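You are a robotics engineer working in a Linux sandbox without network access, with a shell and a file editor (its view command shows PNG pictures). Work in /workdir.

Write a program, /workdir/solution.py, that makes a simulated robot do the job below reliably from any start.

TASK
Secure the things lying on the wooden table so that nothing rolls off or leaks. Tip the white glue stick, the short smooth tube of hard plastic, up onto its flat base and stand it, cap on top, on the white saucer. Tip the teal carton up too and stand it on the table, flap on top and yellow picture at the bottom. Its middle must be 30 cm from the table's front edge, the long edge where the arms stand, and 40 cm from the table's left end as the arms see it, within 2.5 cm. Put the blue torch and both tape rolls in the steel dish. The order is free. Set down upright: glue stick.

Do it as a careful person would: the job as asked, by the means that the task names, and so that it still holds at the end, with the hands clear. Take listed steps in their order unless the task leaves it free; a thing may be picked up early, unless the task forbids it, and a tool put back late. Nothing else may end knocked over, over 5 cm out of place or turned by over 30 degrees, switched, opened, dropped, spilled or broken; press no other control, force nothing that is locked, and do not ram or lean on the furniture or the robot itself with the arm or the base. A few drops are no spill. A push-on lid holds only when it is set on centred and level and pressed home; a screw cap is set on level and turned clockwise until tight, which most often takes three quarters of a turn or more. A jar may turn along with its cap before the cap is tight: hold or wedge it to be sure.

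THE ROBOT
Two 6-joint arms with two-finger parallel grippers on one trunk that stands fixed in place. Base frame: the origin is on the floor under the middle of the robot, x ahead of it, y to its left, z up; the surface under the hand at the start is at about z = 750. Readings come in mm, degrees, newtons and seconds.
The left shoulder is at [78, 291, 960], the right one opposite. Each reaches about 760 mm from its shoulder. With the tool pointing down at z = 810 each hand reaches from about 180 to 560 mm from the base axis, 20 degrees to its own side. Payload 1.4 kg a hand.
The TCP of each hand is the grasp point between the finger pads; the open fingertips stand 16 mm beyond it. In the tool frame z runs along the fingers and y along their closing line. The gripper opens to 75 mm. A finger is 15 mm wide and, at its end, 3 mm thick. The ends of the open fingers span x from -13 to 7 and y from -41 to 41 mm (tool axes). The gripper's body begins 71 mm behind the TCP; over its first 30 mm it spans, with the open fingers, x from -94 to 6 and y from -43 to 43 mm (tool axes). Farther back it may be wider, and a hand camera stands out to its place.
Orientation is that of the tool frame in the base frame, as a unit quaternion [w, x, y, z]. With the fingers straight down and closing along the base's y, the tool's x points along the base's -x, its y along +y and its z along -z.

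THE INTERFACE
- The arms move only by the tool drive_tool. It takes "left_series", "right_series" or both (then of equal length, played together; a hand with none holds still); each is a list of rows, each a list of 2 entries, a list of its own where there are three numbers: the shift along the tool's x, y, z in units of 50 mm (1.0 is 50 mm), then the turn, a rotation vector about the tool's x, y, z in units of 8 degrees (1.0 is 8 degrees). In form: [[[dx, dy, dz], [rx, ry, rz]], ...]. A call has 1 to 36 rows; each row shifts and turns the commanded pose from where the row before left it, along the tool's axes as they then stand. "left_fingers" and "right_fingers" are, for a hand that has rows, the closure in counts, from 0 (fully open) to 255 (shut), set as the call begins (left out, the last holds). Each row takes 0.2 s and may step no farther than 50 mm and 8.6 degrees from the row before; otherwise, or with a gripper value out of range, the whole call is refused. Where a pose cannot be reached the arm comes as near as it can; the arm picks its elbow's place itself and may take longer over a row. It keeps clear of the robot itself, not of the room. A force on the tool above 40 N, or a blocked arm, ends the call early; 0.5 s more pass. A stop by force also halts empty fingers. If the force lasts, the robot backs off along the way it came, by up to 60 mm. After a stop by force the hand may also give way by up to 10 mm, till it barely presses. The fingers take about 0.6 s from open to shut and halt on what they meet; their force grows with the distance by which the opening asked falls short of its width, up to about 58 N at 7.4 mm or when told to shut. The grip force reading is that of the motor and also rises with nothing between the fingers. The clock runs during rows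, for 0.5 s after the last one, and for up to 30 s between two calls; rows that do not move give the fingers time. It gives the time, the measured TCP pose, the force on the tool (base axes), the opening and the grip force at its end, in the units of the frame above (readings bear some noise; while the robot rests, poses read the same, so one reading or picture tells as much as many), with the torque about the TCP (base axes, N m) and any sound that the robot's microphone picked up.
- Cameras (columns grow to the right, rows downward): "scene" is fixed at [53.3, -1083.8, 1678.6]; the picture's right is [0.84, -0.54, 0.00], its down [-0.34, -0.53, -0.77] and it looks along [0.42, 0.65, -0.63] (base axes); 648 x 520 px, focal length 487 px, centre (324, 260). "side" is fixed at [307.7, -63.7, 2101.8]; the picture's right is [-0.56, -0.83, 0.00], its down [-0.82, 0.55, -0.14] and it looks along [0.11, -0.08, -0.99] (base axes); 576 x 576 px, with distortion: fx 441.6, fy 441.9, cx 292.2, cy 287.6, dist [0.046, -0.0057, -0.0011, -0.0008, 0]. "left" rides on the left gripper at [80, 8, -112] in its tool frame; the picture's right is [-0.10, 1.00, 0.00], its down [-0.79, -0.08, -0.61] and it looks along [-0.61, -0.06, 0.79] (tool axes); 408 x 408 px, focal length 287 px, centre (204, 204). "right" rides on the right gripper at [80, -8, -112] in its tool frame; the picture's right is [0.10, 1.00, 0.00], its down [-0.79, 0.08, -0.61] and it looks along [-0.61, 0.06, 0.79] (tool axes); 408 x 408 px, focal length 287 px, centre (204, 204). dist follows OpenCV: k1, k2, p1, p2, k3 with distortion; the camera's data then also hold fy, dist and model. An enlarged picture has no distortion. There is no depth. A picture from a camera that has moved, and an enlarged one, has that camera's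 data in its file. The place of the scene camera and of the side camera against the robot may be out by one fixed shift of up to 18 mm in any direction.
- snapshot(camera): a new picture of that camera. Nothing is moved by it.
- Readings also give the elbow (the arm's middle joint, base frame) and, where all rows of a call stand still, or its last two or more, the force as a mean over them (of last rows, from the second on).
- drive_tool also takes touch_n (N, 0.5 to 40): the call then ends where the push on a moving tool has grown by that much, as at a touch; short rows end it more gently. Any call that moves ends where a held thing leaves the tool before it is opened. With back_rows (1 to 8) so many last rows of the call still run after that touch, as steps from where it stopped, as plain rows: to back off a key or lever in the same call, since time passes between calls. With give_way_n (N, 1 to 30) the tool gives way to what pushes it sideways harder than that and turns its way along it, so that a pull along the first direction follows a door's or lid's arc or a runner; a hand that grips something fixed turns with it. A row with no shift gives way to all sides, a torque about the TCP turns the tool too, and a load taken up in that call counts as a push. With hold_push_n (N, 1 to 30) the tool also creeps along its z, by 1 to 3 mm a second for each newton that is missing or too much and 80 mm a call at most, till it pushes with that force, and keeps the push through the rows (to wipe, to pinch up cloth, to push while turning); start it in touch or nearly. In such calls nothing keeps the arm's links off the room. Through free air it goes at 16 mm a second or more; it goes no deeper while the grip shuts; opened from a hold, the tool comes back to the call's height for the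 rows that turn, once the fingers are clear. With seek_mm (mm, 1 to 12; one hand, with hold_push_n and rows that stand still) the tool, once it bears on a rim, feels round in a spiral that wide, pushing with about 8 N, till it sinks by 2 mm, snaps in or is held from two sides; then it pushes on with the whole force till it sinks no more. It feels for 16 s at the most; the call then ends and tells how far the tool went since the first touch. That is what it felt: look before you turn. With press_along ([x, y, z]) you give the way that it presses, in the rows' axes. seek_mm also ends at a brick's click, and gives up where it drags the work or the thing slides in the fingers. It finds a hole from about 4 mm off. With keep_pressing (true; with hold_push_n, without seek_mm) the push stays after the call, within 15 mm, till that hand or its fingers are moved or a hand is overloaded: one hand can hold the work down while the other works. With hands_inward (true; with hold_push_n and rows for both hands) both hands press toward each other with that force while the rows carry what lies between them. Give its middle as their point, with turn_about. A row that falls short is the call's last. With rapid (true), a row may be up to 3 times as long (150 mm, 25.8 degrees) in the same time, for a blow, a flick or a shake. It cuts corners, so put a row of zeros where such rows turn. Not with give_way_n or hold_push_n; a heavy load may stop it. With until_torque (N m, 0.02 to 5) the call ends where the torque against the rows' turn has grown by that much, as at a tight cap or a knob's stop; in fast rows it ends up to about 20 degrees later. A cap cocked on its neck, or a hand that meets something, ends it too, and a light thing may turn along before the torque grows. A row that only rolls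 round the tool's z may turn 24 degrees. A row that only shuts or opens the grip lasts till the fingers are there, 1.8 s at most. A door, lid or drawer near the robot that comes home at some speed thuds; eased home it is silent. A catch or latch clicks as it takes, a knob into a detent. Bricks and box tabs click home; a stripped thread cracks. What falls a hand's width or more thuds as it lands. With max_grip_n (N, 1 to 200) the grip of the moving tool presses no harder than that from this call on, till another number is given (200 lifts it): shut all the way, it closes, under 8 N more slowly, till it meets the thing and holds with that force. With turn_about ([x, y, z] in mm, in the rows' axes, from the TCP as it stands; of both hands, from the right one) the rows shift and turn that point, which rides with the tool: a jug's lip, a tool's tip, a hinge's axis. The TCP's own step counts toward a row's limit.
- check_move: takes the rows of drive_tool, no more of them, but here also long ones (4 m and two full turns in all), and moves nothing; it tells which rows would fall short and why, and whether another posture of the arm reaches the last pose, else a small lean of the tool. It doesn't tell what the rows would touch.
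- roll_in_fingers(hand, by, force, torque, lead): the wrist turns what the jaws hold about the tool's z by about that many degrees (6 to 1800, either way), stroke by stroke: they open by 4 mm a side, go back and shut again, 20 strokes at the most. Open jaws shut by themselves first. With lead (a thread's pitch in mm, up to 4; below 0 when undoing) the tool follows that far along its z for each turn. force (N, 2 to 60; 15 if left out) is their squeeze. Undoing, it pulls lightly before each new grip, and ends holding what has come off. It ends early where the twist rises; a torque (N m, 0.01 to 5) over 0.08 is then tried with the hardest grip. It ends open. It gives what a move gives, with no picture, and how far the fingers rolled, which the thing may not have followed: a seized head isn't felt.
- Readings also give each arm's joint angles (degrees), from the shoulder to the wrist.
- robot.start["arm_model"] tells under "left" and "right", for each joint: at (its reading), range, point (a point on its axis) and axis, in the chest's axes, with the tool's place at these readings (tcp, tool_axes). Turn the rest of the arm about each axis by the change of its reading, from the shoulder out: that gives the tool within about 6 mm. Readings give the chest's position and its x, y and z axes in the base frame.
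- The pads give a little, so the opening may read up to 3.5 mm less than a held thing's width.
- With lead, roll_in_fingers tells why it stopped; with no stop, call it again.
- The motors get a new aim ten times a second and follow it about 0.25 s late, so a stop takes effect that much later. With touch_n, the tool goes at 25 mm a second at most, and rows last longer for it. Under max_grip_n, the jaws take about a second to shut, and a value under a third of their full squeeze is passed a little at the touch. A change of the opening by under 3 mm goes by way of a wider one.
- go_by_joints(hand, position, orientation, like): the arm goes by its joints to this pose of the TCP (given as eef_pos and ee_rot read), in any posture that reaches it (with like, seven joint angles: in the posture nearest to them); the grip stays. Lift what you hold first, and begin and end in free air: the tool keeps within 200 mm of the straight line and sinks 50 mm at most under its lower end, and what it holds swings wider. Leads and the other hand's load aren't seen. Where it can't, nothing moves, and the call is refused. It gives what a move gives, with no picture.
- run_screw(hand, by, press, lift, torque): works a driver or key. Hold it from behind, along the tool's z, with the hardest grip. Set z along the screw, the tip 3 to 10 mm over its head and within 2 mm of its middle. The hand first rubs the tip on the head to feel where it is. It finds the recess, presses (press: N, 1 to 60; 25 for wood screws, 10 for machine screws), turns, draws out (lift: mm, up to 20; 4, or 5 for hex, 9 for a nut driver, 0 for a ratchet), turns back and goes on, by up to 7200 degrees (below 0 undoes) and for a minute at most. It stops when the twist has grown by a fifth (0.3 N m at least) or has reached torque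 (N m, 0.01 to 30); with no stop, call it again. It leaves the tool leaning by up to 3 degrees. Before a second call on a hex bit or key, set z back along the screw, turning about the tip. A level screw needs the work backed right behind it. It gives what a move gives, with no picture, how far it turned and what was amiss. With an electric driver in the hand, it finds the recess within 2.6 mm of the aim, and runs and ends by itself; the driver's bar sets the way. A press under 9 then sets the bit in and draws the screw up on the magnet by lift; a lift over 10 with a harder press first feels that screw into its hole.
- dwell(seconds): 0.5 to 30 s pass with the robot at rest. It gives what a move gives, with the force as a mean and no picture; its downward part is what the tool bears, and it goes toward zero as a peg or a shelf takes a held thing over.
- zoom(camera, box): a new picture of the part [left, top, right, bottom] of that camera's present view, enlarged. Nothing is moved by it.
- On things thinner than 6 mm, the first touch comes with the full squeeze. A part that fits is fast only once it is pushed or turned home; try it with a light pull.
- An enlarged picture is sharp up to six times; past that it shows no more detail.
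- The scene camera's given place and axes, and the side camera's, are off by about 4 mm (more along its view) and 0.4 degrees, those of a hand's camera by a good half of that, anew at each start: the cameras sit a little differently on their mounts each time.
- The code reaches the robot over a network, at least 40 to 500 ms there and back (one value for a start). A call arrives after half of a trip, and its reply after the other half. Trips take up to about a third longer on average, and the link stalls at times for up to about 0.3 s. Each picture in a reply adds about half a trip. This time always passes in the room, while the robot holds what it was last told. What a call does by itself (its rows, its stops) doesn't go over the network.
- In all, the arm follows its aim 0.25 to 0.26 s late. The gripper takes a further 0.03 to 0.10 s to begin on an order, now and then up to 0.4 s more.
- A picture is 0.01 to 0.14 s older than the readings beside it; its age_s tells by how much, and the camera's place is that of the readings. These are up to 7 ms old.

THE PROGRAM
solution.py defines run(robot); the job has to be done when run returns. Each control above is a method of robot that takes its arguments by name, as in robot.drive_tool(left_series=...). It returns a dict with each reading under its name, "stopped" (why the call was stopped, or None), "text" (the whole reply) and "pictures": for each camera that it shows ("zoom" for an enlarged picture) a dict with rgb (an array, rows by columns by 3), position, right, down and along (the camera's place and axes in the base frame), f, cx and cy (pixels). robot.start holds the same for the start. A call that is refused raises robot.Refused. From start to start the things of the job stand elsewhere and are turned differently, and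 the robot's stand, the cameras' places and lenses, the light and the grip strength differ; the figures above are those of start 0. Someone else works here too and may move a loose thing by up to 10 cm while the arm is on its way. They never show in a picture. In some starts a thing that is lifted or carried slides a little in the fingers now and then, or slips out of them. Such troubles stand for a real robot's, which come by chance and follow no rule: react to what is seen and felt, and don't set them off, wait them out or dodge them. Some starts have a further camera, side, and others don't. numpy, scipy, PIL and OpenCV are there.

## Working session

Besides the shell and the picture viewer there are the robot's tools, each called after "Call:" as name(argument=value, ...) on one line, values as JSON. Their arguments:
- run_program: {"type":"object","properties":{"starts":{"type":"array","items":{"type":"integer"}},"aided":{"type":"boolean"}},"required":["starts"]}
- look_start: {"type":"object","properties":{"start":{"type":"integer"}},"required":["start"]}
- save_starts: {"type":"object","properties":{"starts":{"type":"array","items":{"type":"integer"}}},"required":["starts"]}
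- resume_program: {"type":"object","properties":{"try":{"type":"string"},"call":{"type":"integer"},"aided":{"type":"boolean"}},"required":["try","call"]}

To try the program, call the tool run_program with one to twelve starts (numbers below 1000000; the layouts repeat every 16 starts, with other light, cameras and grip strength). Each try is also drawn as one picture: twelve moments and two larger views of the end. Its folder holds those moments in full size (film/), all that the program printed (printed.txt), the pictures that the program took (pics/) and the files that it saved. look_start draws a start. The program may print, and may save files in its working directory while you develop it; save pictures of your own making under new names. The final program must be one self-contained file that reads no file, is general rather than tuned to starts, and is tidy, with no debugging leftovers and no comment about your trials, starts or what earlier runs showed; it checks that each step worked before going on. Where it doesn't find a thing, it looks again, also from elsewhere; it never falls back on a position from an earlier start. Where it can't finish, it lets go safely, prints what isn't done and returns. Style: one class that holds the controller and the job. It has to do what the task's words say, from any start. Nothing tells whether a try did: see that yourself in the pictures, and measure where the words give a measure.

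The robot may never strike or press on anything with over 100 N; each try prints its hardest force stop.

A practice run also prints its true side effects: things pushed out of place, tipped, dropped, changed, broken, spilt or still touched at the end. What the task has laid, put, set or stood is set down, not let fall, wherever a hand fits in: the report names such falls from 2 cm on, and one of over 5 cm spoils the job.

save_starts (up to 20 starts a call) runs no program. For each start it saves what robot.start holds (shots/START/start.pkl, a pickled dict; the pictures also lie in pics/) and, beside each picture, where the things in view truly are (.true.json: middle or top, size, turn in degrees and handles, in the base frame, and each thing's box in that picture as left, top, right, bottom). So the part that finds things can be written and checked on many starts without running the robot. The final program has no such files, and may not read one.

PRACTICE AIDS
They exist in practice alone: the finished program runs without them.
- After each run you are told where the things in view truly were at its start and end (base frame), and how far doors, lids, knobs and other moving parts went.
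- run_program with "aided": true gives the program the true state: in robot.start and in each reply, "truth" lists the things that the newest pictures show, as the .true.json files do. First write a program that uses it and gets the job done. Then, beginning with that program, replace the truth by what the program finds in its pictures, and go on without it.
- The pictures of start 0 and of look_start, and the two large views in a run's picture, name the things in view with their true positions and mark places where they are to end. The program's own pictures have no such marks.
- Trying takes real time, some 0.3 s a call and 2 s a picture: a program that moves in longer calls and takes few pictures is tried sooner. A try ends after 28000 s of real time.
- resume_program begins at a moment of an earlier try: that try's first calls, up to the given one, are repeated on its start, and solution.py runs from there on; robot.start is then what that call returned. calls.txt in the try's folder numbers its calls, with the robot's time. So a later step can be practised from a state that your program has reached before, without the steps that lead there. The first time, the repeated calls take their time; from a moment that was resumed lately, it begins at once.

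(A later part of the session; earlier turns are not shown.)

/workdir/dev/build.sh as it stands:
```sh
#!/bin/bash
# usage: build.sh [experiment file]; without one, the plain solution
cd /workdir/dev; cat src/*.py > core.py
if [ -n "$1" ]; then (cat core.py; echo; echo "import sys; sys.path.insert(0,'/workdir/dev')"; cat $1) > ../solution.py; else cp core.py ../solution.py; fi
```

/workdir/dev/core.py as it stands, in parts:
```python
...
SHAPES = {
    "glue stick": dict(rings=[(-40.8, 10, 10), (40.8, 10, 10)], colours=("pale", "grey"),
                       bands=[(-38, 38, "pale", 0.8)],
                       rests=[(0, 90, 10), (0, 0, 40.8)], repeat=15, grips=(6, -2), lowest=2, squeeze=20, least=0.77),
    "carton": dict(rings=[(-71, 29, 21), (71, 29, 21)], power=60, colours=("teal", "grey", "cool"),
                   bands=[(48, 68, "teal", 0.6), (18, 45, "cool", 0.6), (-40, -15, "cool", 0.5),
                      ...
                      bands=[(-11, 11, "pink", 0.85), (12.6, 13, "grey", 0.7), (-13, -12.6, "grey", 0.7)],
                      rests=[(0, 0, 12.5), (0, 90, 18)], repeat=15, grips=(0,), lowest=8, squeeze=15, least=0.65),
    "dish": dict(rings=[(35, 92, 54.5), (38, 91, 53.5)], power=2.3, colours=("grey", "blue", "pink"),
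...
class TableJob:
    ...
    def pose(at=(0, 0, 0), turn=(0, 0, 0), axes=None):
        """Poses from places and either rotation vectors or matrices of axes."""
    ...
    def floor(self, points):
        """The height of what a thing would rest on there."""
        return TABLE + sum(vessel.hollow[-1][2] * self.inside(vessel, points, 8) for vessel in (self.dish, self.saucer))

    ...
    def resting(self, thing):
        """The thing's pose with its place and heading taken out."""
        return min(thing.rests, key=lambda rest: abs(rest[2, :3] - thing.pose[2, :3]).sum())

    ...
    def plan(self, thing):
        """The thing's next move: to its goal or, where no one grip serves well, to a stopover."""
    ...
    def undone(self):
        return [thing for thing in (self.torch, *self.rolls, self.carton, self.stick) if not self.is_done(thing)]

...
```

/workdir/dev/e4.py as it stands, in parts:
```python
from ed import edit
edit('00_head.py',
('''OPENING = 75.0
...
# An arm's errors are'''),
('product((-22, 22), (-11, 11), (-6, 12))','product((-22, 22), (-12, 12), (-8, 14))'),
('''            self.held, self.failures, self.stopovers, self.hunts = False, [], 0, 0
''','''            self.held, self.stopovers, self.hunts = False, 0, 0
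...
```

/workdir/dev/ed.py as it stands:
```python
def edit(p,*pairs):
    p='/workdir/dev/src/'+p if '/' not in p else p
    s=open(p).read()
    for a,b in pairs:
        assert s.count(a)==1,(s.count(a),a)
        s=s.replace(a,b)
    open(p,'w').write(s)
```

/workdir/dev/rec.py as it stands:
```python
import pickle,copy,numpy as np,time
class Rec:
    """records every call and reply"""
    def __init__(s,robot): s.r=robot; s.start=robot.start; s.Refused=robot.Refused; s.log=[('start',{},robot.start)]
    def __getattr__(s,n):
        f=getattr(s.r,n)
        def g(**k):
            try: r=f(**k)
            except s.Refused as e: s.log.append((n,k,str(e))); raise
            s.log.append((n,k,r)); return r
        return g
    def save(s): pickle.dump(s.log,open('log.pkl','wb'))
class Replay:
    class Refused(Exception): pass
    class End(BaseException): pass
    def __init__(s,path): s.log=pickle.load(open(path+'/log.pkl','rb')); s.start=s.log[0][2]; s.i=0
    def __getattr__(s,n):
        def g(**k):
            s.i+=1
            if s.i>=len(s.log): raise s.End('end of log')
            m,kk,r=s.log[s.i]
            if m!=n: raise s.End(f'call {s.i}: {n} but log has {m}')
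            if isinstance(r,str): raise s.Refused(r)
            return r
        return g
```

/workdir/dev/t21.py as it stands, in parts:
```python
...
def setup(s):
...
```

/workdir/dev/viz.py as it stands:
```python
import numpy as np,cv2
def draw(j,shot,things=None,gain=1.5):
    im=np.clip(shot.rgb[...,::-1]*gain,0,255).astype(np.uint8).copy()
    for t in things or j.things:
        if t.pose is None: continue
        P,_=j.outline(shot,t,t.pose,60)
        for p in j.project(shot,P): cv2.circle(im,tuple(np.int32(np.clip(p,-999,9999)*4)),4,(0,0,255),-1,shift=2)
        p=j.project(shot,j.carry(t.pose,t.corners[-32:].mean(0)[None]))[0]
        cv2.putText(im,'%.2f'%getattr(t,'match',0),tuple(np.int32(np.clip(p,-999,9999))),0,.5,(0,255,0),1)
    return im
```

```bash
cd /workdir/dev; cat src/70_job.py
```

```text
    # ---------------------------------------------------------------- keeping track of the things

    def hide_robot(self, shot):
        """Mark the parts of a picture that the robot may hide."""
        shot.hidden = []
        ball = 55 * np.array([step / np.linalg.norm(step) for step in product((-1, 0, 1), repeat=3) if any(step)])
        for side in [shot.camera] if shot.camera in SIDES else SIDES:
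            opening = self.reading[side + "_width"]
            parts = [self.finger_points(opening, way) for way in (-1, 1)]
            if side == shot.camera:
                parts.append(np.array(list(product((-94, -6), (-70, 70), (-58, -71)))))
                shot.hidden.append(np.array(list(product((0, STAND_FRONT), range(-400, 401, 25), (TABLE, STAND_TOP)))))
            else:
                links = self.links(side, self.joints(side))
                starts = np.r_[links[:1] - 90 * Z, links]
                shot.hidden += [np.r_[start + ball, end + ball] for start, end in zip(starts, links)]
                points = self.hand_points(opening)
                parts.append(np.r_[points[points[:, 2] < -50], ball - [HAND_OFFSET, 0, HAND]])
            shot.hidden += [self.carry(self.tool(side), part) for part in parts]
        return shot

    def look(self, side):
        """A hand's whole picture, which also refines its arm's calibration."""
        shot = self.picture(side)
        self.learn_from(SimpleNamespace(**vars(shot)))
        self.place_camera(shot)
        return self.hide_robot(shot)

    def close_up(self, camera, thing, reach=150):
        """An enlarged picture of what is within a reach of a thing."""
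        whole, place = self.view(camera), thing.pose[:3, 3] + 25 * Z
        middle, half = self.project(whole, place), whole.f * reach / np.linalg.norm(place - whole.pose[:3, 3])
        return self.hide_robot(self.picture(camera, np.r_[middle - half, middle + half]))

    def look_at(self, place, unlike=None):
        """A hand's picture of a place on the table: from above if it can be, or else from far off an earlier one."""
        heights = self.heights()
        views = np.array([self.looking_down([*place, TABLE + 50], lean, heading) @ self.pose([20, 0, -distance])
                          for distance, lean, heading in product((130, 90), (0, 20, 35), (0, -40, 40))])
        fits = {}
        for side in SIDES:
            fits[side] = np.minimum(self.fitness(side, views, 10 * Z, OPENING, heights, 12), 1)
            fits[side] -= 1e-4 * np.linalg.norm(self.tool(side)[:2, 3] - place)
            if unlike:
                apart = np.linalg.norm((views @ self.mount(side) - unlike.pose)[:, :3, 3], axis=1)
                fits[side] += 0.003 * apart * (fits[side] > 0.4)
        side = max(SIDES, key=lambda side: fits[side].max())
        if fits[side].max() < 0.35:
            raise self.Trouble("no hand gets over the place to be looked at")
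        self.go_over(side, views[fits[side].argmax()], heights)
        return self.look(side)

    def recheck(self, shot, thing):
        """A thing's pose and match from a hand's picture or else the scene camera's; no match if the robot hides it."""
        if self.share_seen(shot, thing, thing.pose) < 0.4:
            shot = self.close_up("scene", thing)
        if self.share_seen(shot, thing, thing.pose) < 0.4:
            return thing.pose, None
        return self.confirm(shot, thing, thing.pose)

    def note(self, thing, pose):
        """Take down a thing's pose; what lies in the dish goes along with it."""
        if thing is self.dish and thing.pose is not None:
            pose = pose @ self.pose(turn=180 * Z * (pose[:3, 0] @ thing.pose[:3, 0] < 0))
            for content in list(filter(self.is_done, (self.torch, *self.rolls))):
                content.pose = pose @ np.linalg.inv(thing.pose) @ content.pose
        thing.pose = pose

    def find(self, shot, thing):
        """Look for a thing where it was and then anywhere in the picture; returns whether it is found."""
        twins = [roll.pose[:3, 3] for roll in self.rolls
                 if thing in self.rolls and roll is not thing and roll.pose is not None]
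        # The dish's wall hides what lies in it from afar, so that is only looked for outside.
        afar = shot.camera not in SIDES
        stowed = afar and self.vessel_for(thing) is self.dish and self.is_done(thing)

        def allowed(points):
            free = ~(stowed & self.inside(self.dish, points, -10))
            free &= ~((thing is self.stick) & self.inside(self.saucer, points))
            for twin in twins:
                free = free & (np.linalg.norm((points - twin)[..., :2], axis=-1) > 28)
            return free

        pose, match = None, 0.0
        if not (thing.pose is None or stowed or self.on_saucer(thing, thing.pose)):
            pose, match = self.confirm(shot, thing, thing.pose)
        if match < SURE:
            other, better = self.search(shot, thing, allowed)
            if better > max(match + 0.1, thing.least, SURE * stowed):
                pose, match = other, better
        # A pose that is known from close by is better than one from afar.
        if match >= SEEN and not (afar and thing.pose is not None and self.drift(thing, pose) < 13):
            self.note(thing, pose)
        return match >= SEEN or stowed

    def look_over(self):
        """Bring every thing's pose up to date from above; what isn't seen there is sought with the hands."""
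        for side in SIDES:
            self.park(side)
        overview = self.hide_robot(self.survey())
        order = self.things[:2] + sorted(self.things[2:], key=self.is_done)
        lost = [thing for thing in order if not self.find(overview, thing)]
        self.map_clutter(overview, lost)
        for thing in lost:
            if not self.seek(thing) and thing.pose is not None:
                thing.lose(thing.pose)
        self.map_clutter(overview, [])

    def inspect_saucer(self):
        """See from three sides whether the glue stick stands or lies on the saucer; returns whether it is there."""
        shots = [self.close_up("scene", self.saucer, 100)]
        for _ in range(2):
            side = self.look_at(self.saucer.pose[:2, 3], shots[-1] if shots[1:] else None).camera
            shots.append(self.close_up(side, self.saucer, 100))
        pose, match = self.search_saucer(shots)
        if match >= SEEN:
            self.stick.pose = pose
        return match >= SEEN

    def seek(self, thing):
        """Look for a thing with the hands' cameras, first over the place where it was; returns whether it is seen."""
        last = thing.lost_at if thing.pose is None else thing.pose
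        places = [pose[:2, 3] for pose in (last, self.dish.pose) if pose is not None]
        places += [(self.corner[0, 3] + x, y) for x in (70, 220) for y in (220, 70, -80, -230)]
        if thing is self.stick and last is not None and self.inside(self.saucer, last[:3, 3], -60):
            with suppress(self.Trouble):
                if self.inspect_saucer():
                    return True
        for place in places if thing.hunts < 2 else ():
            with suppress(self.Trouble):
                if self.find(self.look_at(place), thing):
                    return True
        thing.hunts += 1
        return False

    # ---------------------------------------------------------------- moving one thing

    def go_over(self, side, tool, heights, load=None):
        """Bring one hand to a pose in free air, with the other out of its way."""
        for other in SIDES.keys() - {side}:
            self.park(other)
        self.travel(side, self.joints_for(side, tool)[0], heights, load)

    def holds(self, move):
        return abs(self.reading[move.side + "_width"] + 1.5 - move.width) < 6

    def pick(self, move):
        """Check from close by that the thing is still there, then grip and lift it."""
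        side, thing = move.side, move.thing
        away = self.way_out(thing, thing.pose, thing.pose @ move.grasp)
        self.set_fingers(side, OPENING)
        self.go_over(side, self.pose(away) @ thing.pose @ move.grasp, self.heights())
        shot = self.look(side)
        if self.on_saucer(thing, thing.pose):
            pose, match = self.pose(self.shift_of(self.saucer, shot)) @ thing.pose, None
        else:
            pose, match = self.recheck(shot, thing)
        if match is not None and (match < SEEN or self.drift(thing, pose) > 17):
            self.find(shot, thing)
            raise self.Trouble(f"the {thing.name} isn't where it was")
        thing.pose = move.origin = pose
        tool = pose @ move.grasp
        self.set_fingers(side, self.openings(move.width, self.inside(self.dish, pose[:3, 3])))
        left = self.close_in(side, tool, away / np.linalg.norm(away), 44, 0)
        if (self.settle(side, tool) if left is None else left) > 6:
            raise self.Trouble(f"the fingers don't get round the {thing.name}")
        self.set_fingers(side, 0, thing.squeeze)
        if not self.holds(move):
            raise self.Trouble(f"the fingers missed the {thing.name}")
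        thing.held, self.bias[side] = True, np.zeros(6)
        self.straight(side, self.pose(LIFT * Z) @ tool)
        self.settle(side, self.pose(LIFT * Z) @ tool, 4)

    def bring(self, move, goal):
        """Carry the held thing over a pose."""
        load = self.carry(np.linalg.inv(move.grasp), move.thing.skin[::2])
        self.go_over(move.side, self.pose(LIFT * Z) @ goal @ move.grasp, move.heights, load)
        if not self.holds(move):
            raise self.Trouble(f"the {move.thing.name} slipped")
        move.thing.pose = self.tool(move.side) @ np.linalg.inv(move.grasp)

    def shift_of(self, vessel, shot):
        """Look whether the dish or saucer under the hand is still there; returns a small shift to follow."""
        pose, match = self.recheck(shot, vessel)
        if match is None:
            return np.zeros(3)
        if match < 0.8 * SEEN or self.drift(vessel, pose) > 16:
            raise self.Trouble(f"the {vessel.name} isn't where it was")
        return 0.6 * (pose - vessel.pose)[:3, 3] * (match > SURE)

    def set_down(self, move, goal, leeway=np.inf):
        """Lower the held thing until it bears on something, at most a leeway above the goal, and let go of it."""
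        side, thing = move.side, move.thing
        in_dish = self.inside(self.dish, goal[:3, 3])
        left = self.close_in(side, goal @ move.grasp, Z, 42 if in_dish else 28, -20)
        if left is None or left > leeway or not self.holds(move):
            raise self.Trouble(f"the {thing.name} doesn't come to rest where it should")
        self.bias[side] = np.zeros(6)
        self.straight(side, self.tool(side))
        self.set_fingers(side, self.openings(move.width, in_dish))
        thing.held, thing.pose = False, goal.copy()
        thing.pose[2, 3] = self.floor(goal[:3, 3]) + self.resting(thing)[2, 3]
        tool = self.tool(side)
        self.straight(side, self.pose(self.way_out(thing, goal, tool)) @ tool)
        self.set_fingers(side, OPENING)

    def inspect_dish(self):
        """See from close by how the things have come to rest in the dish."""
        shot = self.look_at(self.dish.pose[:2, 3])
        if self.find(shot, self.dish):
            for thing in list(filter(self.is_done, (self.torch, *self.rolls))):
                if not self.find(shot, thing):
                    thing.lose(thing.pose)

    def make(self, move):
        """Carry out a planned move."""
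        thing, goal = move.thing, move.goal
        vessel = self.vessel_for(thing) if move.final else None
        self.pick(move)
        self.bring(move, goal)
        shot = self.look(move.side)
        if vessel:
            goal = self.pose(self.shift_of(vessel, shot)) @ goal
        self.set_down(move, goal, 18 if vessel is self.dish else 14)
        thing.stopovers += not move.final
        if vessel is self.dish:
            self.inspect_dish()

    def recover(self, move):
        """After a trouble, put what is still held back or else down where it is, and get the hand up and open."""
        side, thing = move.side, move.thing
        thing.failures.append((side, move.origin @ move.grasp))
        self.bias[side] = np.zeros(6)
        for back in (True, True, False):
            with suppress(self.Trouble):
                if thing.held and self.holds(move):
                    pose = self.tool(side) @ np.linalg.inv(move.grasp)
                    height = self.carry(pose, thing.corners)[:, 2].min() - TABLE
                    if back:
                        self.straight(side, self.pose(max(LIFT - height, 10) * Z) @ self.tool(side))
                        self.bring(move, move.origin)
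                    self.set_down(move, move.origin if back else self.pose(-height * Z) @ pose)
                    return
        if thing.held:
            thing.lose(self.tool(side))
        with suppress(self.Trouble):
            self.set_fingers(side, self.reading[side + "_width"] + 14)
            tool = self.tool(side)
            if tool[2, 3] < (move.origin @ move.grasp)[2, 3] + LIFT - 10:
                self.straight(side, self.pose(self.way_out(thing, move.origin, tool)) @ tool)
            self.set_fingers(side, OPENING)

    # ---------------------------------------------------------------- the job

    def get_ready(self):
        for side in SIDES:
            self.jump(side, READY)
            self.follow(side, PARKED)
        self.overview = self.hide_robot(self.survey())
        self.calibrate()
        self.find_corner(self.overview)

    def undone(self):
        return [thing for thing in (self.torch, *self.rolls, self.carton, self.stick) if not self.is_done(thing)]

    def next_move(self):
        """The first good move in the order of the job, in which the things that can topple come last."""
        moves = []
        for move in filter(None, map(self.plan, self.undone())):
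            moves.append(move)
            if move.value > 0.55:
                break
        return max(moves, key=lambda move: move.value, default=None)

    def work(self):
        try:
            self.get_ready()
            for count in range(MOST_MOVES + 1):
                move = None
                try:
                    self.look_over()
                    move = self.next_move() if count < MOST_MOVES else None
                    if move is None:
                        break
                    self.make(move)
                except self.Trouble as trouble:
                    print(f"Trouble: {trouble}.")
                    if move:
                        self.recover(move)
            for side in SIDES:
                self.park(side)
        except self.Trouble as trouble:
            print(f"Giving up: {trouble}.")
        undone = ", ".join(thing.name for thing in self.undone())
        print(f"Not done: {undone}." if undone else "All is done.")


def run(robot):
    TableJob(robot).work()
```

```bash
cd /workdir/dev; cp core17.py ../solution.py; python3 - <<'E'
s=open('e4.py').read()
old='''('product((-22, 22), (-11, 11), (-6, 12))','product((-22, 22), (-12, 12), (-8, 14))'),
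(\'\'\'            self.held'''
new='''('product((-22, 22), (-11, 11), (-6, 12))','product((-22, 22), (-12, 12), (-8, 14))'))
edit('10_geo.py',
(\'\'\'            self.held'''
assert old in s
s=s.replace(old,new)
open('e4.py','w').write(s)
E
cp -r src src_before_e4; python3 e4.py; grep -n "failures\|failed_" src/*.py; cat src/*.py > core.py; awk 'length>120' core.py; cat t21.py; cat t46.py
```

```text
src/10_geo.py:15:            self.failed_grips, self.failed_goals = [], []
src/60_plan.py:143:        for failed in thing.failed_goals:
src/60_plan.py:186:            for tried, failed in thing.failed_grips:
src/70_job.py:235:        thing.failed_grips.append((side, move.origin @ move.grasp))
src/70_job.py:237:            thing.failed_goals.append(move.goal)
src/70_job.py:274:        for move in filter(None, map(self.plan, sorted(self.undone(), key=lambda thing: len(thing.failed_grips) // 3))):
import sys; sys.path.insert(0,'dev')
from core import *
import pickle,json,time
np.set_printoptions(precision=0,suppress=True,linewidth=200)
def setup(s):
    d=pickle.load(open(f'shots/{s}/start.pkl','rb')); j=TableJob(SimpleNamespace(start=d)); j.clutter=np.zeros((330,520),np.float32); R=[]
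    for t in json.load(open(f'shots/{s}/pics/000_scene.true.json'))['things']+json.load(open(f'shots/{s}/pics/000_side.true.json'))['things']:
        n=t['name']; at=lambda th,c,y:setattr(th,'pose',j.pose([*c[:2],750],y*Z)@th.rests[0])
        if n=='table top': j.corner=j.pose(np.array(t['top'])+[-465,600,0])
        if 'centre' not in t: continue
        c=np.array(t['centre'])
        if n=='glue stick': at(j.stick,c-[4.25,0,0],180)
        if n=='saucer': at(j.saucer,c,0)
        if n=='steel dressing dish': at(j.dish,c,t['yaw'])
        if n=='pocket torch': at(j.torch,c,t['yaw'])
        if n=='cough syrup carton': at(j.carton,c,90)
        if n=='plaster tape roll' and tuple(c) not in R: at(j.rolls[len(R)],c,0); R.append(tuple(c))
        if 'corners' in t: cv2.fillConvexPoly(j.clutter,np.int32((np.array(t['corners'])[:,1::-1]-MAP[1::-1])/2),t['top_z']+10)
    return j
if __name__=='__main__':
  for s in map(int,sys.argv[1:]):
    j=setup(s); out=f'{s}:'; t0=time.time()
    for t in [j.torch,*j.rolls,j.carton,j.stick]:
        for k in range(4):
            m=j.plan(t)
            if m is None: out+=f' {t.name[:5]} NONE'; break
            a=t.pose@m.grasp; lean=np.degrees(np.arccos(-a[2,2]))*np.sign(-a[2,0])
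            out+=f' {t.name[:3]}:{m.side[0]}{m.value:.2f}/{lean:.0f}'+('' if m.final else f'>{m.goal[:2,3]}')
            t.pose=m.goal
            if m.final:
                if t in j.rolls+[j.torch]: out+=str((np.linalg.inv(j.dish.pose)@t.pose)[:3,3])
                break
    print(out,'%.0fs'%(time.time()-t0))
import sys; sys.path.insert(0,'dev')
from t21 import *
J=[setup(s) for s in range(16)]
rel={k:np.array([(t.pose[:2,3]-j.corner[:2,3]) for j in J for t in f(j)]) for k,f in dict(dish=lambda j:[j.dish],saucer=lambda j:[j.saucer],torch=lambda j:[j.torch],roll=lambda j:j.rolls,stick=lambda j:[j.stick],carton=lambda j:[j.carton]).items()}
if sys.argv[1]=='0':
    for k,v in rel.items(): print(k,v.min(0),v.max(0))
    print({tuple(j.corner[:2,3]) for j in J})
for seed in range(int(sys.argv[1]),int(sys.argv[2])):
    rng=np.random.default_rng(seed); j=setup(int(rng.integers(16))); c=j.corner[:2,3]
    for t,k in ((j.dish,'dish'),(j.saucer,'saucer'),(j.torch,'torch'),(j.rolls[0],'roll'),(j.rolls[1],'roll')): t.pose=None
    for t,k in ((j.dish,'dish'),(j.saucer,'saucer'),(j.torch,'torch'),(j.rolls[0],'roll'),(j.rolls[1],'roll')):
        H=j.heights()
        while 1:
            p=j.pose([*(c+rng.uniform(rel[k].min(0)-15,rel[k].max(0)+15)),750],rng.uniform(0,360)*Z)@t.rests[0]
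            sk=j.carry(p,np.r_[t.skin,t.corners]); sk[:,2]=750
            if j.gaps(H,sk).min()>=8 and j.on_table(p[:3,3])>12 and j.on_table(sk).min()>-5 and np.linalg.norm((sk-j.carton_goal())[:,:2],axis=1).min()>45: break
        t.pose=p
    out=f'{seed}:'; n=0; bad=False
    while j.undone() and n<14:
        m=j.next_move(); n+=1
        if m is None: break
        out+=f' {m.thing.name[:3]}:{m.side[0]}{m.value:.2f}'+('' if m.final else '>')
        m.thing.pose=m.goal; m.thing.stopovers+=not m.final
    print(out,'LEFT '+str([(t.name,t.pose[:2,3]) for t in j.undone()])+str(c) if j.undone() else '',flush=True)
```

```bash
cd /workdir/dev; python3 - <<'E'
from ed import edit
edit('70_job.py',('''        moves = []
        for move in filter(None, map(self.plan, sorted(self.undone(), key=lambda thing: len(thing.failed_grips) // 3))):
''','''        order, moves = sorted(self.undone(), key=lambda thing: len(thing.failed_grips) // 3), []
        for move in filter(None, map(self.plan, order)):
'''))
E
cat src/*.py > core.py; cd /workdir; (python3 dev/t21.py 0 1 2 3 4 5 6 7 > /tmp/a.txt &  python3 dev/t21.py 8 9 10 11 12 13 14 15 > /tmp/b.txt; wait); cat /tmp/a.txt /tmp/b.txt
```

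```text
0: tor:r1.16/43[-4. 14. 23.] tap:r1.34/5[ 29. -24.  19.] tap:r0.47/15[-29. -27.  20.] car:r0.92/0>[410. -40.] car:r1.40/-20 glu:r1.00/-25 18s
1: tor:l1.20/38[-4. 12. 21.] tap:r1.32/5[ 29. -27.  19.] tap:r0.43/5[-35. -27.  30.] car:r1.28/-5 glu:l0.90/-0>[300. 110.] glu:l1.36/-30 21s
2: tor:r1.20/38[  4. -14.  23.] tap:r1.33/10[-29.  24.  19.] tap:r0.47/15[24. 27. 19.] car:r1.28/-5 glu:l0.91/-0>[350.  60.] glu:r1.36/-30 19s
3: tor:l1.20/38[  0. -12.  21.] tap:r0.76/25[24. 24. 19.] tap:r0.80/15[-29.  21.  23.] car:l1.22/-25 glu:l1.29/40 8s
4: tor:l1.30/17[ 0. 12. 21.] tap:l0.61/-25>[320.  70.] tap:r1.23/25[-29. -27.  20.] tap:r0.54/-5[ 29. -21.  35.] car:l1.07/45 glu:r1.02/-25 21s
5: tor:l0.93/42[-0. 12. 28.] tap:r1.30/15[ 24. -21.  19.] tap:r0.43/15[-24. -24.  22.] car:r0.92/0>[410. -40.] car:r1.40/-20 glu:r1.00/-25 17s
6: tor:l0.77/13>[400. -50.] tor:r1.41/13[  0. -12.  21.] tap:r1.18/20[-24.  27.  19.] tap:r0.74/5[29. 21. 30.] car:l1.22/-25 glu:l1.29/40 13s
7: tor:l0.65/37>[ 480. -130.] tor:r1.42/7[  0. -12.  21.] tap:r0.79/25[24. 24. 19.] tap:r0.48/15[-24.  24.  19.] car:r0.86/25>[480. -40.] car:l1.40/-20 glu:l1.11/40 13s
8: tor:l0.87/-2>[380. 120.] tor:r1.28/22[ 4. 12. 21.] tap:r1.31/15[-29. -24.  19.] tap:r0.53/20[ 29. -24.  34.] car:r1.28/-5 glu:l0.91/-0>[350.  60.] glu:r1.36/-30 22s
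9: tor:l0.79/2>[370. -80.] tor:r1.41/13[ -0. -12.  21.] tap:r1.22/25[24. 21. 19.] tap:r0.77/15[-29.  21.  29.] car:l1.22/-25 glu:l1.29/40 9s
10: tor:l0.86/-2>[390. 140.] tor:r1.36/28[  0. -12.  21.] tap:r0.50/-0[29. 21. 19.] tap:r0.25/-10>[ 270. -220.] tap:r0.72/25[-24.  21.  19.] car:r1.28/-5 glu:l0.90/-0>[300. 110.] glu:l1.36/-30 42s
11: tor:l0.43/32>[520. -80.] tor:r1.24/7[-0. 12. 21.] tap:r1.24/25[ 29. -27.  19.] tap:r0.80/15[-29. -21.  26.] car:l1.22/-25 glu:l1.29/40 9s
12: tor:r1.20/37[ 0. 14. 25.] tap:r1.30/15[ 24. -21.  19.] tap:r0.57/25[-24. -21.  19.] car:r0.92/0>[410. -40.] car:r1.40/-20 glu:r1.00/-25 17s
13: tor:l1.05/37[ 4. 12. 24.] tap:r0.77/25[ 24. -24.  19.] tap:r0.46/15[-24. -24.  19.] car:l1.15/45 glu:r1.02/-25 12s
14: tor:l1.23/32[ 0. 14. 23.] tap:r1.29/20[ 24. -21.  19.] tap:r0.75/25[-24. -21.  19.] car:l1.22/-25 glu:l1.08/40 8s
15: tor:l0.77/-3>[500.  40.] tor:r1.29/22[-4. 12. 21.] tap:r1.31/5[ 29. -27.  19.] tap:r0.44/5[-35. -27.  26.] car:l1.15/45 glu:r1.02/-25 14s
```

```bash
cd /workdir; cat > dev/t60.py <<'E'
import sys; sys.path.insert(0,'dev')
from t21 import *
import core
low=float(sys.argv[1]); core.SHAPES['tape roll']['lowest']=low
for s in map(int,sys.argv[2:]):
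    j=setup(s); out=f'{s}:'; t0=time.time()
    for t in [j.torch,*j.rolls]:
        for k in range(4):
            m=j.plan(t)
            if m is None: out+=f' {t.name[:5]} NONE'; break
            a=t.pose@m.grasp; lean=np.degrees(np.arccos(-a[2,2]))*np.sign(-a[2,0])
            out+=f' {t.name[:3]}:{m.side[0]}{m.value:.2f}/{lean:.0f}'+('' if m.final else f'>')
            t.pose=m.goal
            if m.final:
                out+=str((np.linalg.inv(j.dish.pose)@t.pose)[:3,3])
                if t in j.rolls:
                    b=np.linalg.inv(j.dish.pose)@m.goal@m.grasp; out+='h%d'%np.degrees(np.arctan2(b[1,1],b[0,1]))
                t.pose=m.goal.copy(); t.pose[2,3]=j.floor(m.goal[:3,3])+j.resting(t)[2,3]
                break
    print(out,'%.0fs'%(time.time()-t0),flush=True)
E
(python3 dev/t60.py 8 0 1 2 4 5 7 10 13 15 > /tmp/a.txt &  python3 dev/t60.py 11.5 0 1 2 4 5 7 10 13 15 > /tmp/b.txt; wait); cat /tmp/a.txt; echo; cat /tmp/b.txt
```

```text
0: tor:r1.16/43[-4. 14. 23.] tap:r1.34/5[ 29. -24.  19.]h-170 tap:r0.48/10[-24. -27.  19.]h-170 11s
1: tor:l1.20/38[-4. 12. 21.] tap:r1.32/5[ 29. -27.  19.]h-165 tap:r0.43/5[-35. -27.  30.]h-175 13s
2: tor:r1.20/38[  4. -14.  23.] tap:r1.34/5[-29.  24.  19.]h9 tap:r0.48/10[24. 27. 19.]h9 12s
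4: tor:l1.30/17[ 0. 12. 21.] tap:l0.61/-25> tap:r1.23/25[-29. -27.  20.]h170 tap:r0.54/-5[ 29. -21.  35.]h4 21s
5: tor:l0.93/42[-0. 12. 28.] tap:r1.30/15[ 24. -21.  19.]h9 tap:r0.41/10[-35. -27.  30.]h-15 12s
7: tor:l0.65/37> tor:r1.42/7[  0. -12.  21.] tap:r0.79/25[24. 24. 19.]h169 tap:r0.48/15[-24.  24.  19.]h-170 9s
10: tor:l0.86/-2> tor:r1.36/28[  0. -12.  21.] tap:r0.50/-0[29. 21. 19.]h164 tap:r0.25/-10> tap:r0.72/25[-24.  21.  19.]h179 34s
13: tor:l1.05/37[ 4. 12. 24.] tap:r0.77/20[ 29. -21.  19.]h9 tap:r0.46/15[-24. -24.  19.]h-10 10s
15: tor:l0.77/-3> tor:r1.29/22[-4. 12. 21.] tap:r1.31/5[ 29. -27.  19.]h-170 tap:r0.44/5[-35. -27.  26.]h-15 13s

0: tor:r1.16/43[-4. 14. 23.] tap:r1.40/20[ 29. -24.  19.]h-165 tap:r0.88/25[-24. -27.  19.]h-175 7s
1: tor:l1.20/38[-4. 12. 21.] tap:r1.33/10[ 29. -24.  19.]h-175 tap:r0.45/5[-29. -24.  27.]h-170 14s
2: tor:r1.20/38[  4. -14.  23.] tap:r1.40/20[-29.  24.  19.]h14 tap:r0.88/25[24. 27. 19.]h4 6s
4: tor:l1.30/17[ 0. 12. 21.] tap:r1.03/25[-29. -27.  20.]h169 tap:r1.18/20[ 24. -27.  19.]h175 6s
5: tor:l0.93/42[-0. 12. 28.] tap:r1.30/15[ 24. -21.  19.]h9 tap:r0.62/-5[-24. -24.  29.]h4 13s
7: tor:l0.65/37> tor:r1.42/7[  0. -12.  21.] tap:r1.29/20[24. 24. 19.]h170 tap:r1.00/20[-24.  21.  19.]h180 7s
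10: tor:l0.86/-2> tor:r1.36/28[  0. -12.  21.] tap:l0.88/-0> tap:r1.26/25[29. 21. 19.]h174 tap:r0.65/-0> tap:r1.03/25[-24.  24.  19.]h-175 31s
13: tor:l1.05/37[ 4. 12. 24.] tap:r1.23/20[ 29. -21.  19.]h4 tap:r0.70/15[-24. -24.  19.]h-10 10s
15: tor:l0.77/-3> tor:r1.29/22[-4. 12. 21.] tap:r1.32/-0[ 29. -27.  19.]h-165 tap:r0.47/5[-24. -24.  19.]h-10 13s
```

```bash
cd /workdir/dev; python3 - <<'E'
from ed import edit
edit('00_head.py',('grips=(0,), lowest=8,','grips=(0,), lowest=11,'))
E
cat src/*.py > core.py; awk 'length>120' core.py; cd /workdir; (python3 dev/t46.py 0 14 > /tmp/a.txt &  python3 dev/t46.py 14 28 > /tmp/b.txt; wait); cat /tmp/a.txt /tmp/b.txt; cat dev/dbg.py; cat dev/dbg5.py
```

```text
dish [  80. -676.] [ 192. -516.]
saucer [ 263. -249.] [ 332. -122.]
torch [  52. -146.] [231. -41.]
roll [  13. -594.] [  96. -278.]
stick [  59. -232.] [  60. -232.]
carton [ 150. -349.] [ 150. -349.]
{(np.float64(350.0), np.float64(350.0)), (np.float64(250.0), np.float64(350.0)), (np.float64(300.0), np.float64(400.0)), (np.float64(200.0), np.float64(350.0)), (np.float64(250.0), np.float64(400.0)), (np.float64(250.0), np.float64(300.0))}
0: tor:l0.78> tor:r1.41 tap:r1.30 tap:r1.16 car:l1.15 glu:l0.90> glu:l1.36 
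1: tor:r1.09 tap:r1.30 tap:r1.01 car:r0.86> car:l1.40 glu:l1.11 
2: tor:l1.07 tap:r1.18 tap:r0.89 car:l1.15 glu:l0.90> glu:l1.36 
3: tor:l0.87> tor:r1.26 tap:r1.33 tap:r0.68 car:l0.92> car:l1.40 glu:r1.00 
4: tor:l0.95 tap:l0.71 tap:r0.73 car:l1.22 glu:l1.25 
5: tor:r1.16 tap:r1.31 car:r1.28 glu:l0.90> glu:l1.36 tap:r0.41 
6: tap:r1.44 tap:r1.44 car:r0.86> car:l1.40 glu:l0.90> glu:l1.36 tor:l0.05> tor:r0.58 
7: tor:l1.16 tap:r1.30 tap:r0.60 car:l1.07 glu:r0.88 
8: tor:l0.79> tor:r1.43 tap:r1.30 tap:r1.12 car:l1.22 glu:l1.05 
9: tor:l1.26 tap:l0.64> tap:r1.31 tap:r0.81 car:l1.22 glu:l1.29 
10: tor:l1.09 tap:r1.19 tap:r0.87 car:l0.92> car:l1.40 glu:r1.00 
11: tor:r1.20 tap:r1.34 car:r1.28 tap:r0.46 glu:l0.91> glu:r1.36 
12: tor:l0.79> tor:r1.39 tap:r1.29 tap:r1.05 car:l1.22 glu:l1.29 
13: tor:l1.20 tap:r1.31 tap:r1.19 car:l1.22 glu:l1.29 
14: tor:l0.90> tor:r1.36 tap:r1.30 tap:r1.18 car:r1.28 glu:l0.91> glu:r1.36 
15: tor:l0.76> tor:r1.41 tap:r1.16 tap:r1.08 car:l1.22 glu:l1.29 
16: tor:l0.90> tor:r1.36 tap:r1.30 tap:r0.62> tap:r1.00 car:r1.28 glu:l0.91> glu:r1.36 
17: tor:l1.26 tap:r1.36 car:l1.22 glu:l1.29 tap:r0.47 
18: tor:l0.74> tor:r1.41 tap:r1.30 tap:r0.80 car:l1.22 glu:l1.29 
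19: tor:l0.74> tor:r1.41 tap:r1.31 tap:r1.00 car:l1.22 glu:l1.29 
20: tor:l0.73> tor:r1.41 tap:r1.30 tap:r0.99 car:l1.22 glu:l1.29 
21: tor:l0.76> tor:r1.40 tap:r1.30 tap:r1.01 car:l1.15 glu:l0.90> glu:l1.36 
22: tor:l0.83> tor:r1.26 tap:r1.31 tap:r0.55 car:r0.92> car:r1.40 glu:r1.00 
23: tor:l0.82> tor:r1.26 tap:r1.31 tap:r0.92 car:r0.92> car:r1.40 glu:r1.00 
24: tor:l0.92 tap:r1.31 tap:r0.59 car:l1.22 glu:l1.29 
25: tor:r1.26 tap:r1.27 tap:r0.99 car:r1.28 glu:l0.91> glu:r1.36 
26: tor:r0.86 tap:r1.19 tap:r0.74 car:l1.15 glu:r1.00 
27: tor:l0.84> tor:r1.21 tap:r1.33 tap:r0.64 car:r0.92> car:r1.40 glu:r0.98 
from rec import Rec
from dbgcls import make_debug
def run(robot):
    import traceback
    R=Rec(robot); j=make_debug(TableJob,globals())(R)
    try: j.work()
    except Exception: print(traceback.format_exc()[-900:])
    finally: R.save(); j.finish()
from rec import Rec
from dbgcls import make_debug
MOST_MOVES=4
def run(robot):
    import traceback
    R=Rec(robot); j=make_debug(TableJob,globals())(R)
    j.heldpic=lambda *a: None
    try: j.work()
    except Exception: print(traceback.format_exc()[-900:])
    finally: R.save(); j.finish()
```

```bash
cd /workdir/dev; ./build.sh dbg.py; cat dbgcls.py
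```

```text
import numpy as np, cv2, time, pickle, os
from types import SimpleNamespace
from viz import draw
def make_debug(Base,G,outdir='.'):
    np.set_printoptions(precision=1,suppress=True,linewidth=200)
    class D(Base):
        def __init__(s,r):
            s.lines=[]; s.n=0; s.t0=time.process_time(); s.insearch=False; s.states=[]; super().__init__(r)
        def log(s,*a,show=False):
            n=len(s.robot.log) if not hasattr(type(s.robot),'End') else s.robot.i
            t=' '.join(str(x) for x in a); s.lines.append(f"[{n} t={s.reading['clock']:.0f} cpu={time.process_time()-s.t0:.0f}] "+t)
            if show: print(t)
        def finish(s):
            open(outdir+'/dbg.txt','w').write('\n'.join(s.lines)+'\n'); pickle.dump(s.states,open(outdir+'/states.pkl','wb'))
        def rel(s,p): return (p[:3,3]-s.corner[:3,3])@s.corner[:3,:3]
        def save(s,shot,things,tag):
            im=draw(s,shot,things)
            for part in getattr(shot,'hidden',()):
                cv2.polylines(im,[cv2.convexHull(np.int32(np.clip(s.project(shot,part),-5000,5000)))],True,(255,128,0),1)
            cv2.putText(im,tag,(4,16),0,.55,(0,255,255),2); s.n+=1
            cv2.imwrite(f'{outdir}/d{s.n:02d}_{shot.camera}.jpg',im)
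            sh=SimpleNamespace(**{k:v for k,v in vars(shot).items() if k not in('masks','light')}); sh.rgb=np.uint8(np.clip(shot.rgb,0,255))
            s.states.append(dict(n=s.n,tag=tag,shot=sh,poses=[t.pose for t in s.things],corner=s.corner,wood=dict(s.wood),
                                 tool={k:s.tool(k) for k in('left','right')},move=getattr(s,'mv',None)))
        def find_corner(s,shot):
            super().find_corner(shot); s.log('corner',s.corner[:3,3],s.turn_of(s.corner)[2].round(2),'sights',len(s.sights),show=True)
            for k in s.errors: s.log(k,s.errors[k],len(s.fingertips[k]))
        def search(s,shot,thing,*a):
            s.insearch=True; r=super().search(shot,thing,*a); s.insearch=False
            s.log('  search',shot.camera,thing.name,None if r[0] is None else r[0][:3,3],round(float(r[1]),2)); thing.match=max(r[1],getattr(thing,'match',0)); return r
        def confirm(s,shot,thing,pose,new=False):
            p,m=super().confirm(shot,thing,pose,new)
            if not s.insearch:
                s.log('  confirm',shot.camera,thing.name,p[:3,3],'d',(p-pose)[:2,3],s.turn_of(p@np.linalg.inv(pose))[2].round(1),round(float(m),2))
                thing.match=m
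                if shot.camera!='scene' or shot.rgb.shape[:2]==s.robot.start['pictures']['scene']['rgb'].shape[:2]: s.save(shot,[SimpleNamespace(**{**vars(thing),'pose':p,'match':m})],thing.name)
            return p,m
        def map_clutter(s,shot,lost):
            super().map_clutter(shot,lost)
            if getattr(s,'lastov',None) is shot: return
            s.lastov=shot; s.log('overview lost',[t.name for t in lost],show=bool(lost)); s.save(shot,s.things,'overview')
        def make(s,m):
            a=m.thing.pose@m.grasp; b=m.goal@m.grasp; L=lambda a:round(float(np.degrees(np.arccos(np.clip(-a[2,2],-1,1)))))
            s.cur=m; s.mv=dict(name=m.thing.name,side=m.side,grasp=m.grasp,goal=m.goal,final=m.final,width=m.width)
            s.log(f'{m.thing.name[:5]} {m.side[0]} {"goal" if m.final else "stop"} v{m.value:.2f} lean {L(a)}>{L(b)}',m.goal[:3,3].round(),show=True)
            super().make(m)
        def settle(s,side,target,*a):
            n=len(s.robot.log); d0=(s.tool(side)-target)[:3,3]; r=super().settle(side,target,*a)
            s.log('  settle',d0,'->',(s.tool(side)-target)[:3,3],s.turn_of(s.tool(side)@np.linalg.inv(target)),'calls',len(s.robot.log)-n,'bias',s.bias[side]); return r
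        def straight(s,side,target,*a,**k):
            super().straight(side,target,*a,**k)
            s.log('  straight',target[:3,3],'miss',(s.tool(side)-target)[:3,3],'F',np.array(s.reading[side+'_ft_force']),'w',s.reading[side+'_width'])
        def travel(s,side,joints,*a):
            super().travel(side,joints,*a); s.log('  travel',side,np.array(joints),'miss',s.joints(side)-joints)
        def set_fingers(s,side,o,*a):
            r=super().set_fingers(side,o,*a); s.log('  fingers',round(float(o),1),'->',s.reading[side+'_width'],s.reading[side+'_grip_force'])
            if o==0: s.heldpic(s.cur,'gripped')
        def send(s,*a,**k):
            try: super().send(*a,**k)
            except s.Trouble as e: s.log('  STOP',e); raise
        def learn_from(s,shot,search=False):
            a=s.tool_at(shot.camera,shot.joints); r=super().learn_from(shot,search)
            if s.corner is not None: s.log('  learn',shot.camera,r,(s.tool_at(shot.camera,shot.joints)-a)[:3,3],'left',(shot.pose@np.linalg.inv(s.mount(shot.camera))-s.tool_at(shot.camera,shot.joints))[:3,3])
            return r
        def close_in(s,*a):
            r=super().close_in(*a); s.log('  close_in left',r); return r
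        def heldpic(s,m,tag):
            sh=s.hide_robot(s.picture(m.side)); p=s.tool(m.side)@np.linalg.inv(m.grasp)
            s.save(sh,[SimpleNamespace(**{**vars(m.thing),'pose':p,'match':0})],tag)
            s.states[-1]['truth']=s.robot.log[-1][2].get('truth'); s.states[-1]['width']=s.reading[m.side+'_width']
        def pick(s,m):
            super().pick(m); s.heldpic(m,'lifted')
        def bring(s,m,g):
            super().bring(m,g); s.heldpic(m,'brought')
        def search_saucer(s,shots):
            p,m=super().search_saucer(shots)
            s.log('saucer',None if p is None else (p[:3,3].round(),p[:3,2].round(1)),round(float(m),2),show=True)
            for sh in shots: s.save(sh,[SimpleNamespace(**{**vars(s.stick),'pose':p,'match':m})],'saucer')
            return p,m
        def recover(s,m):
            s.log('RECOVER'); super().recover(m)
    return D
```

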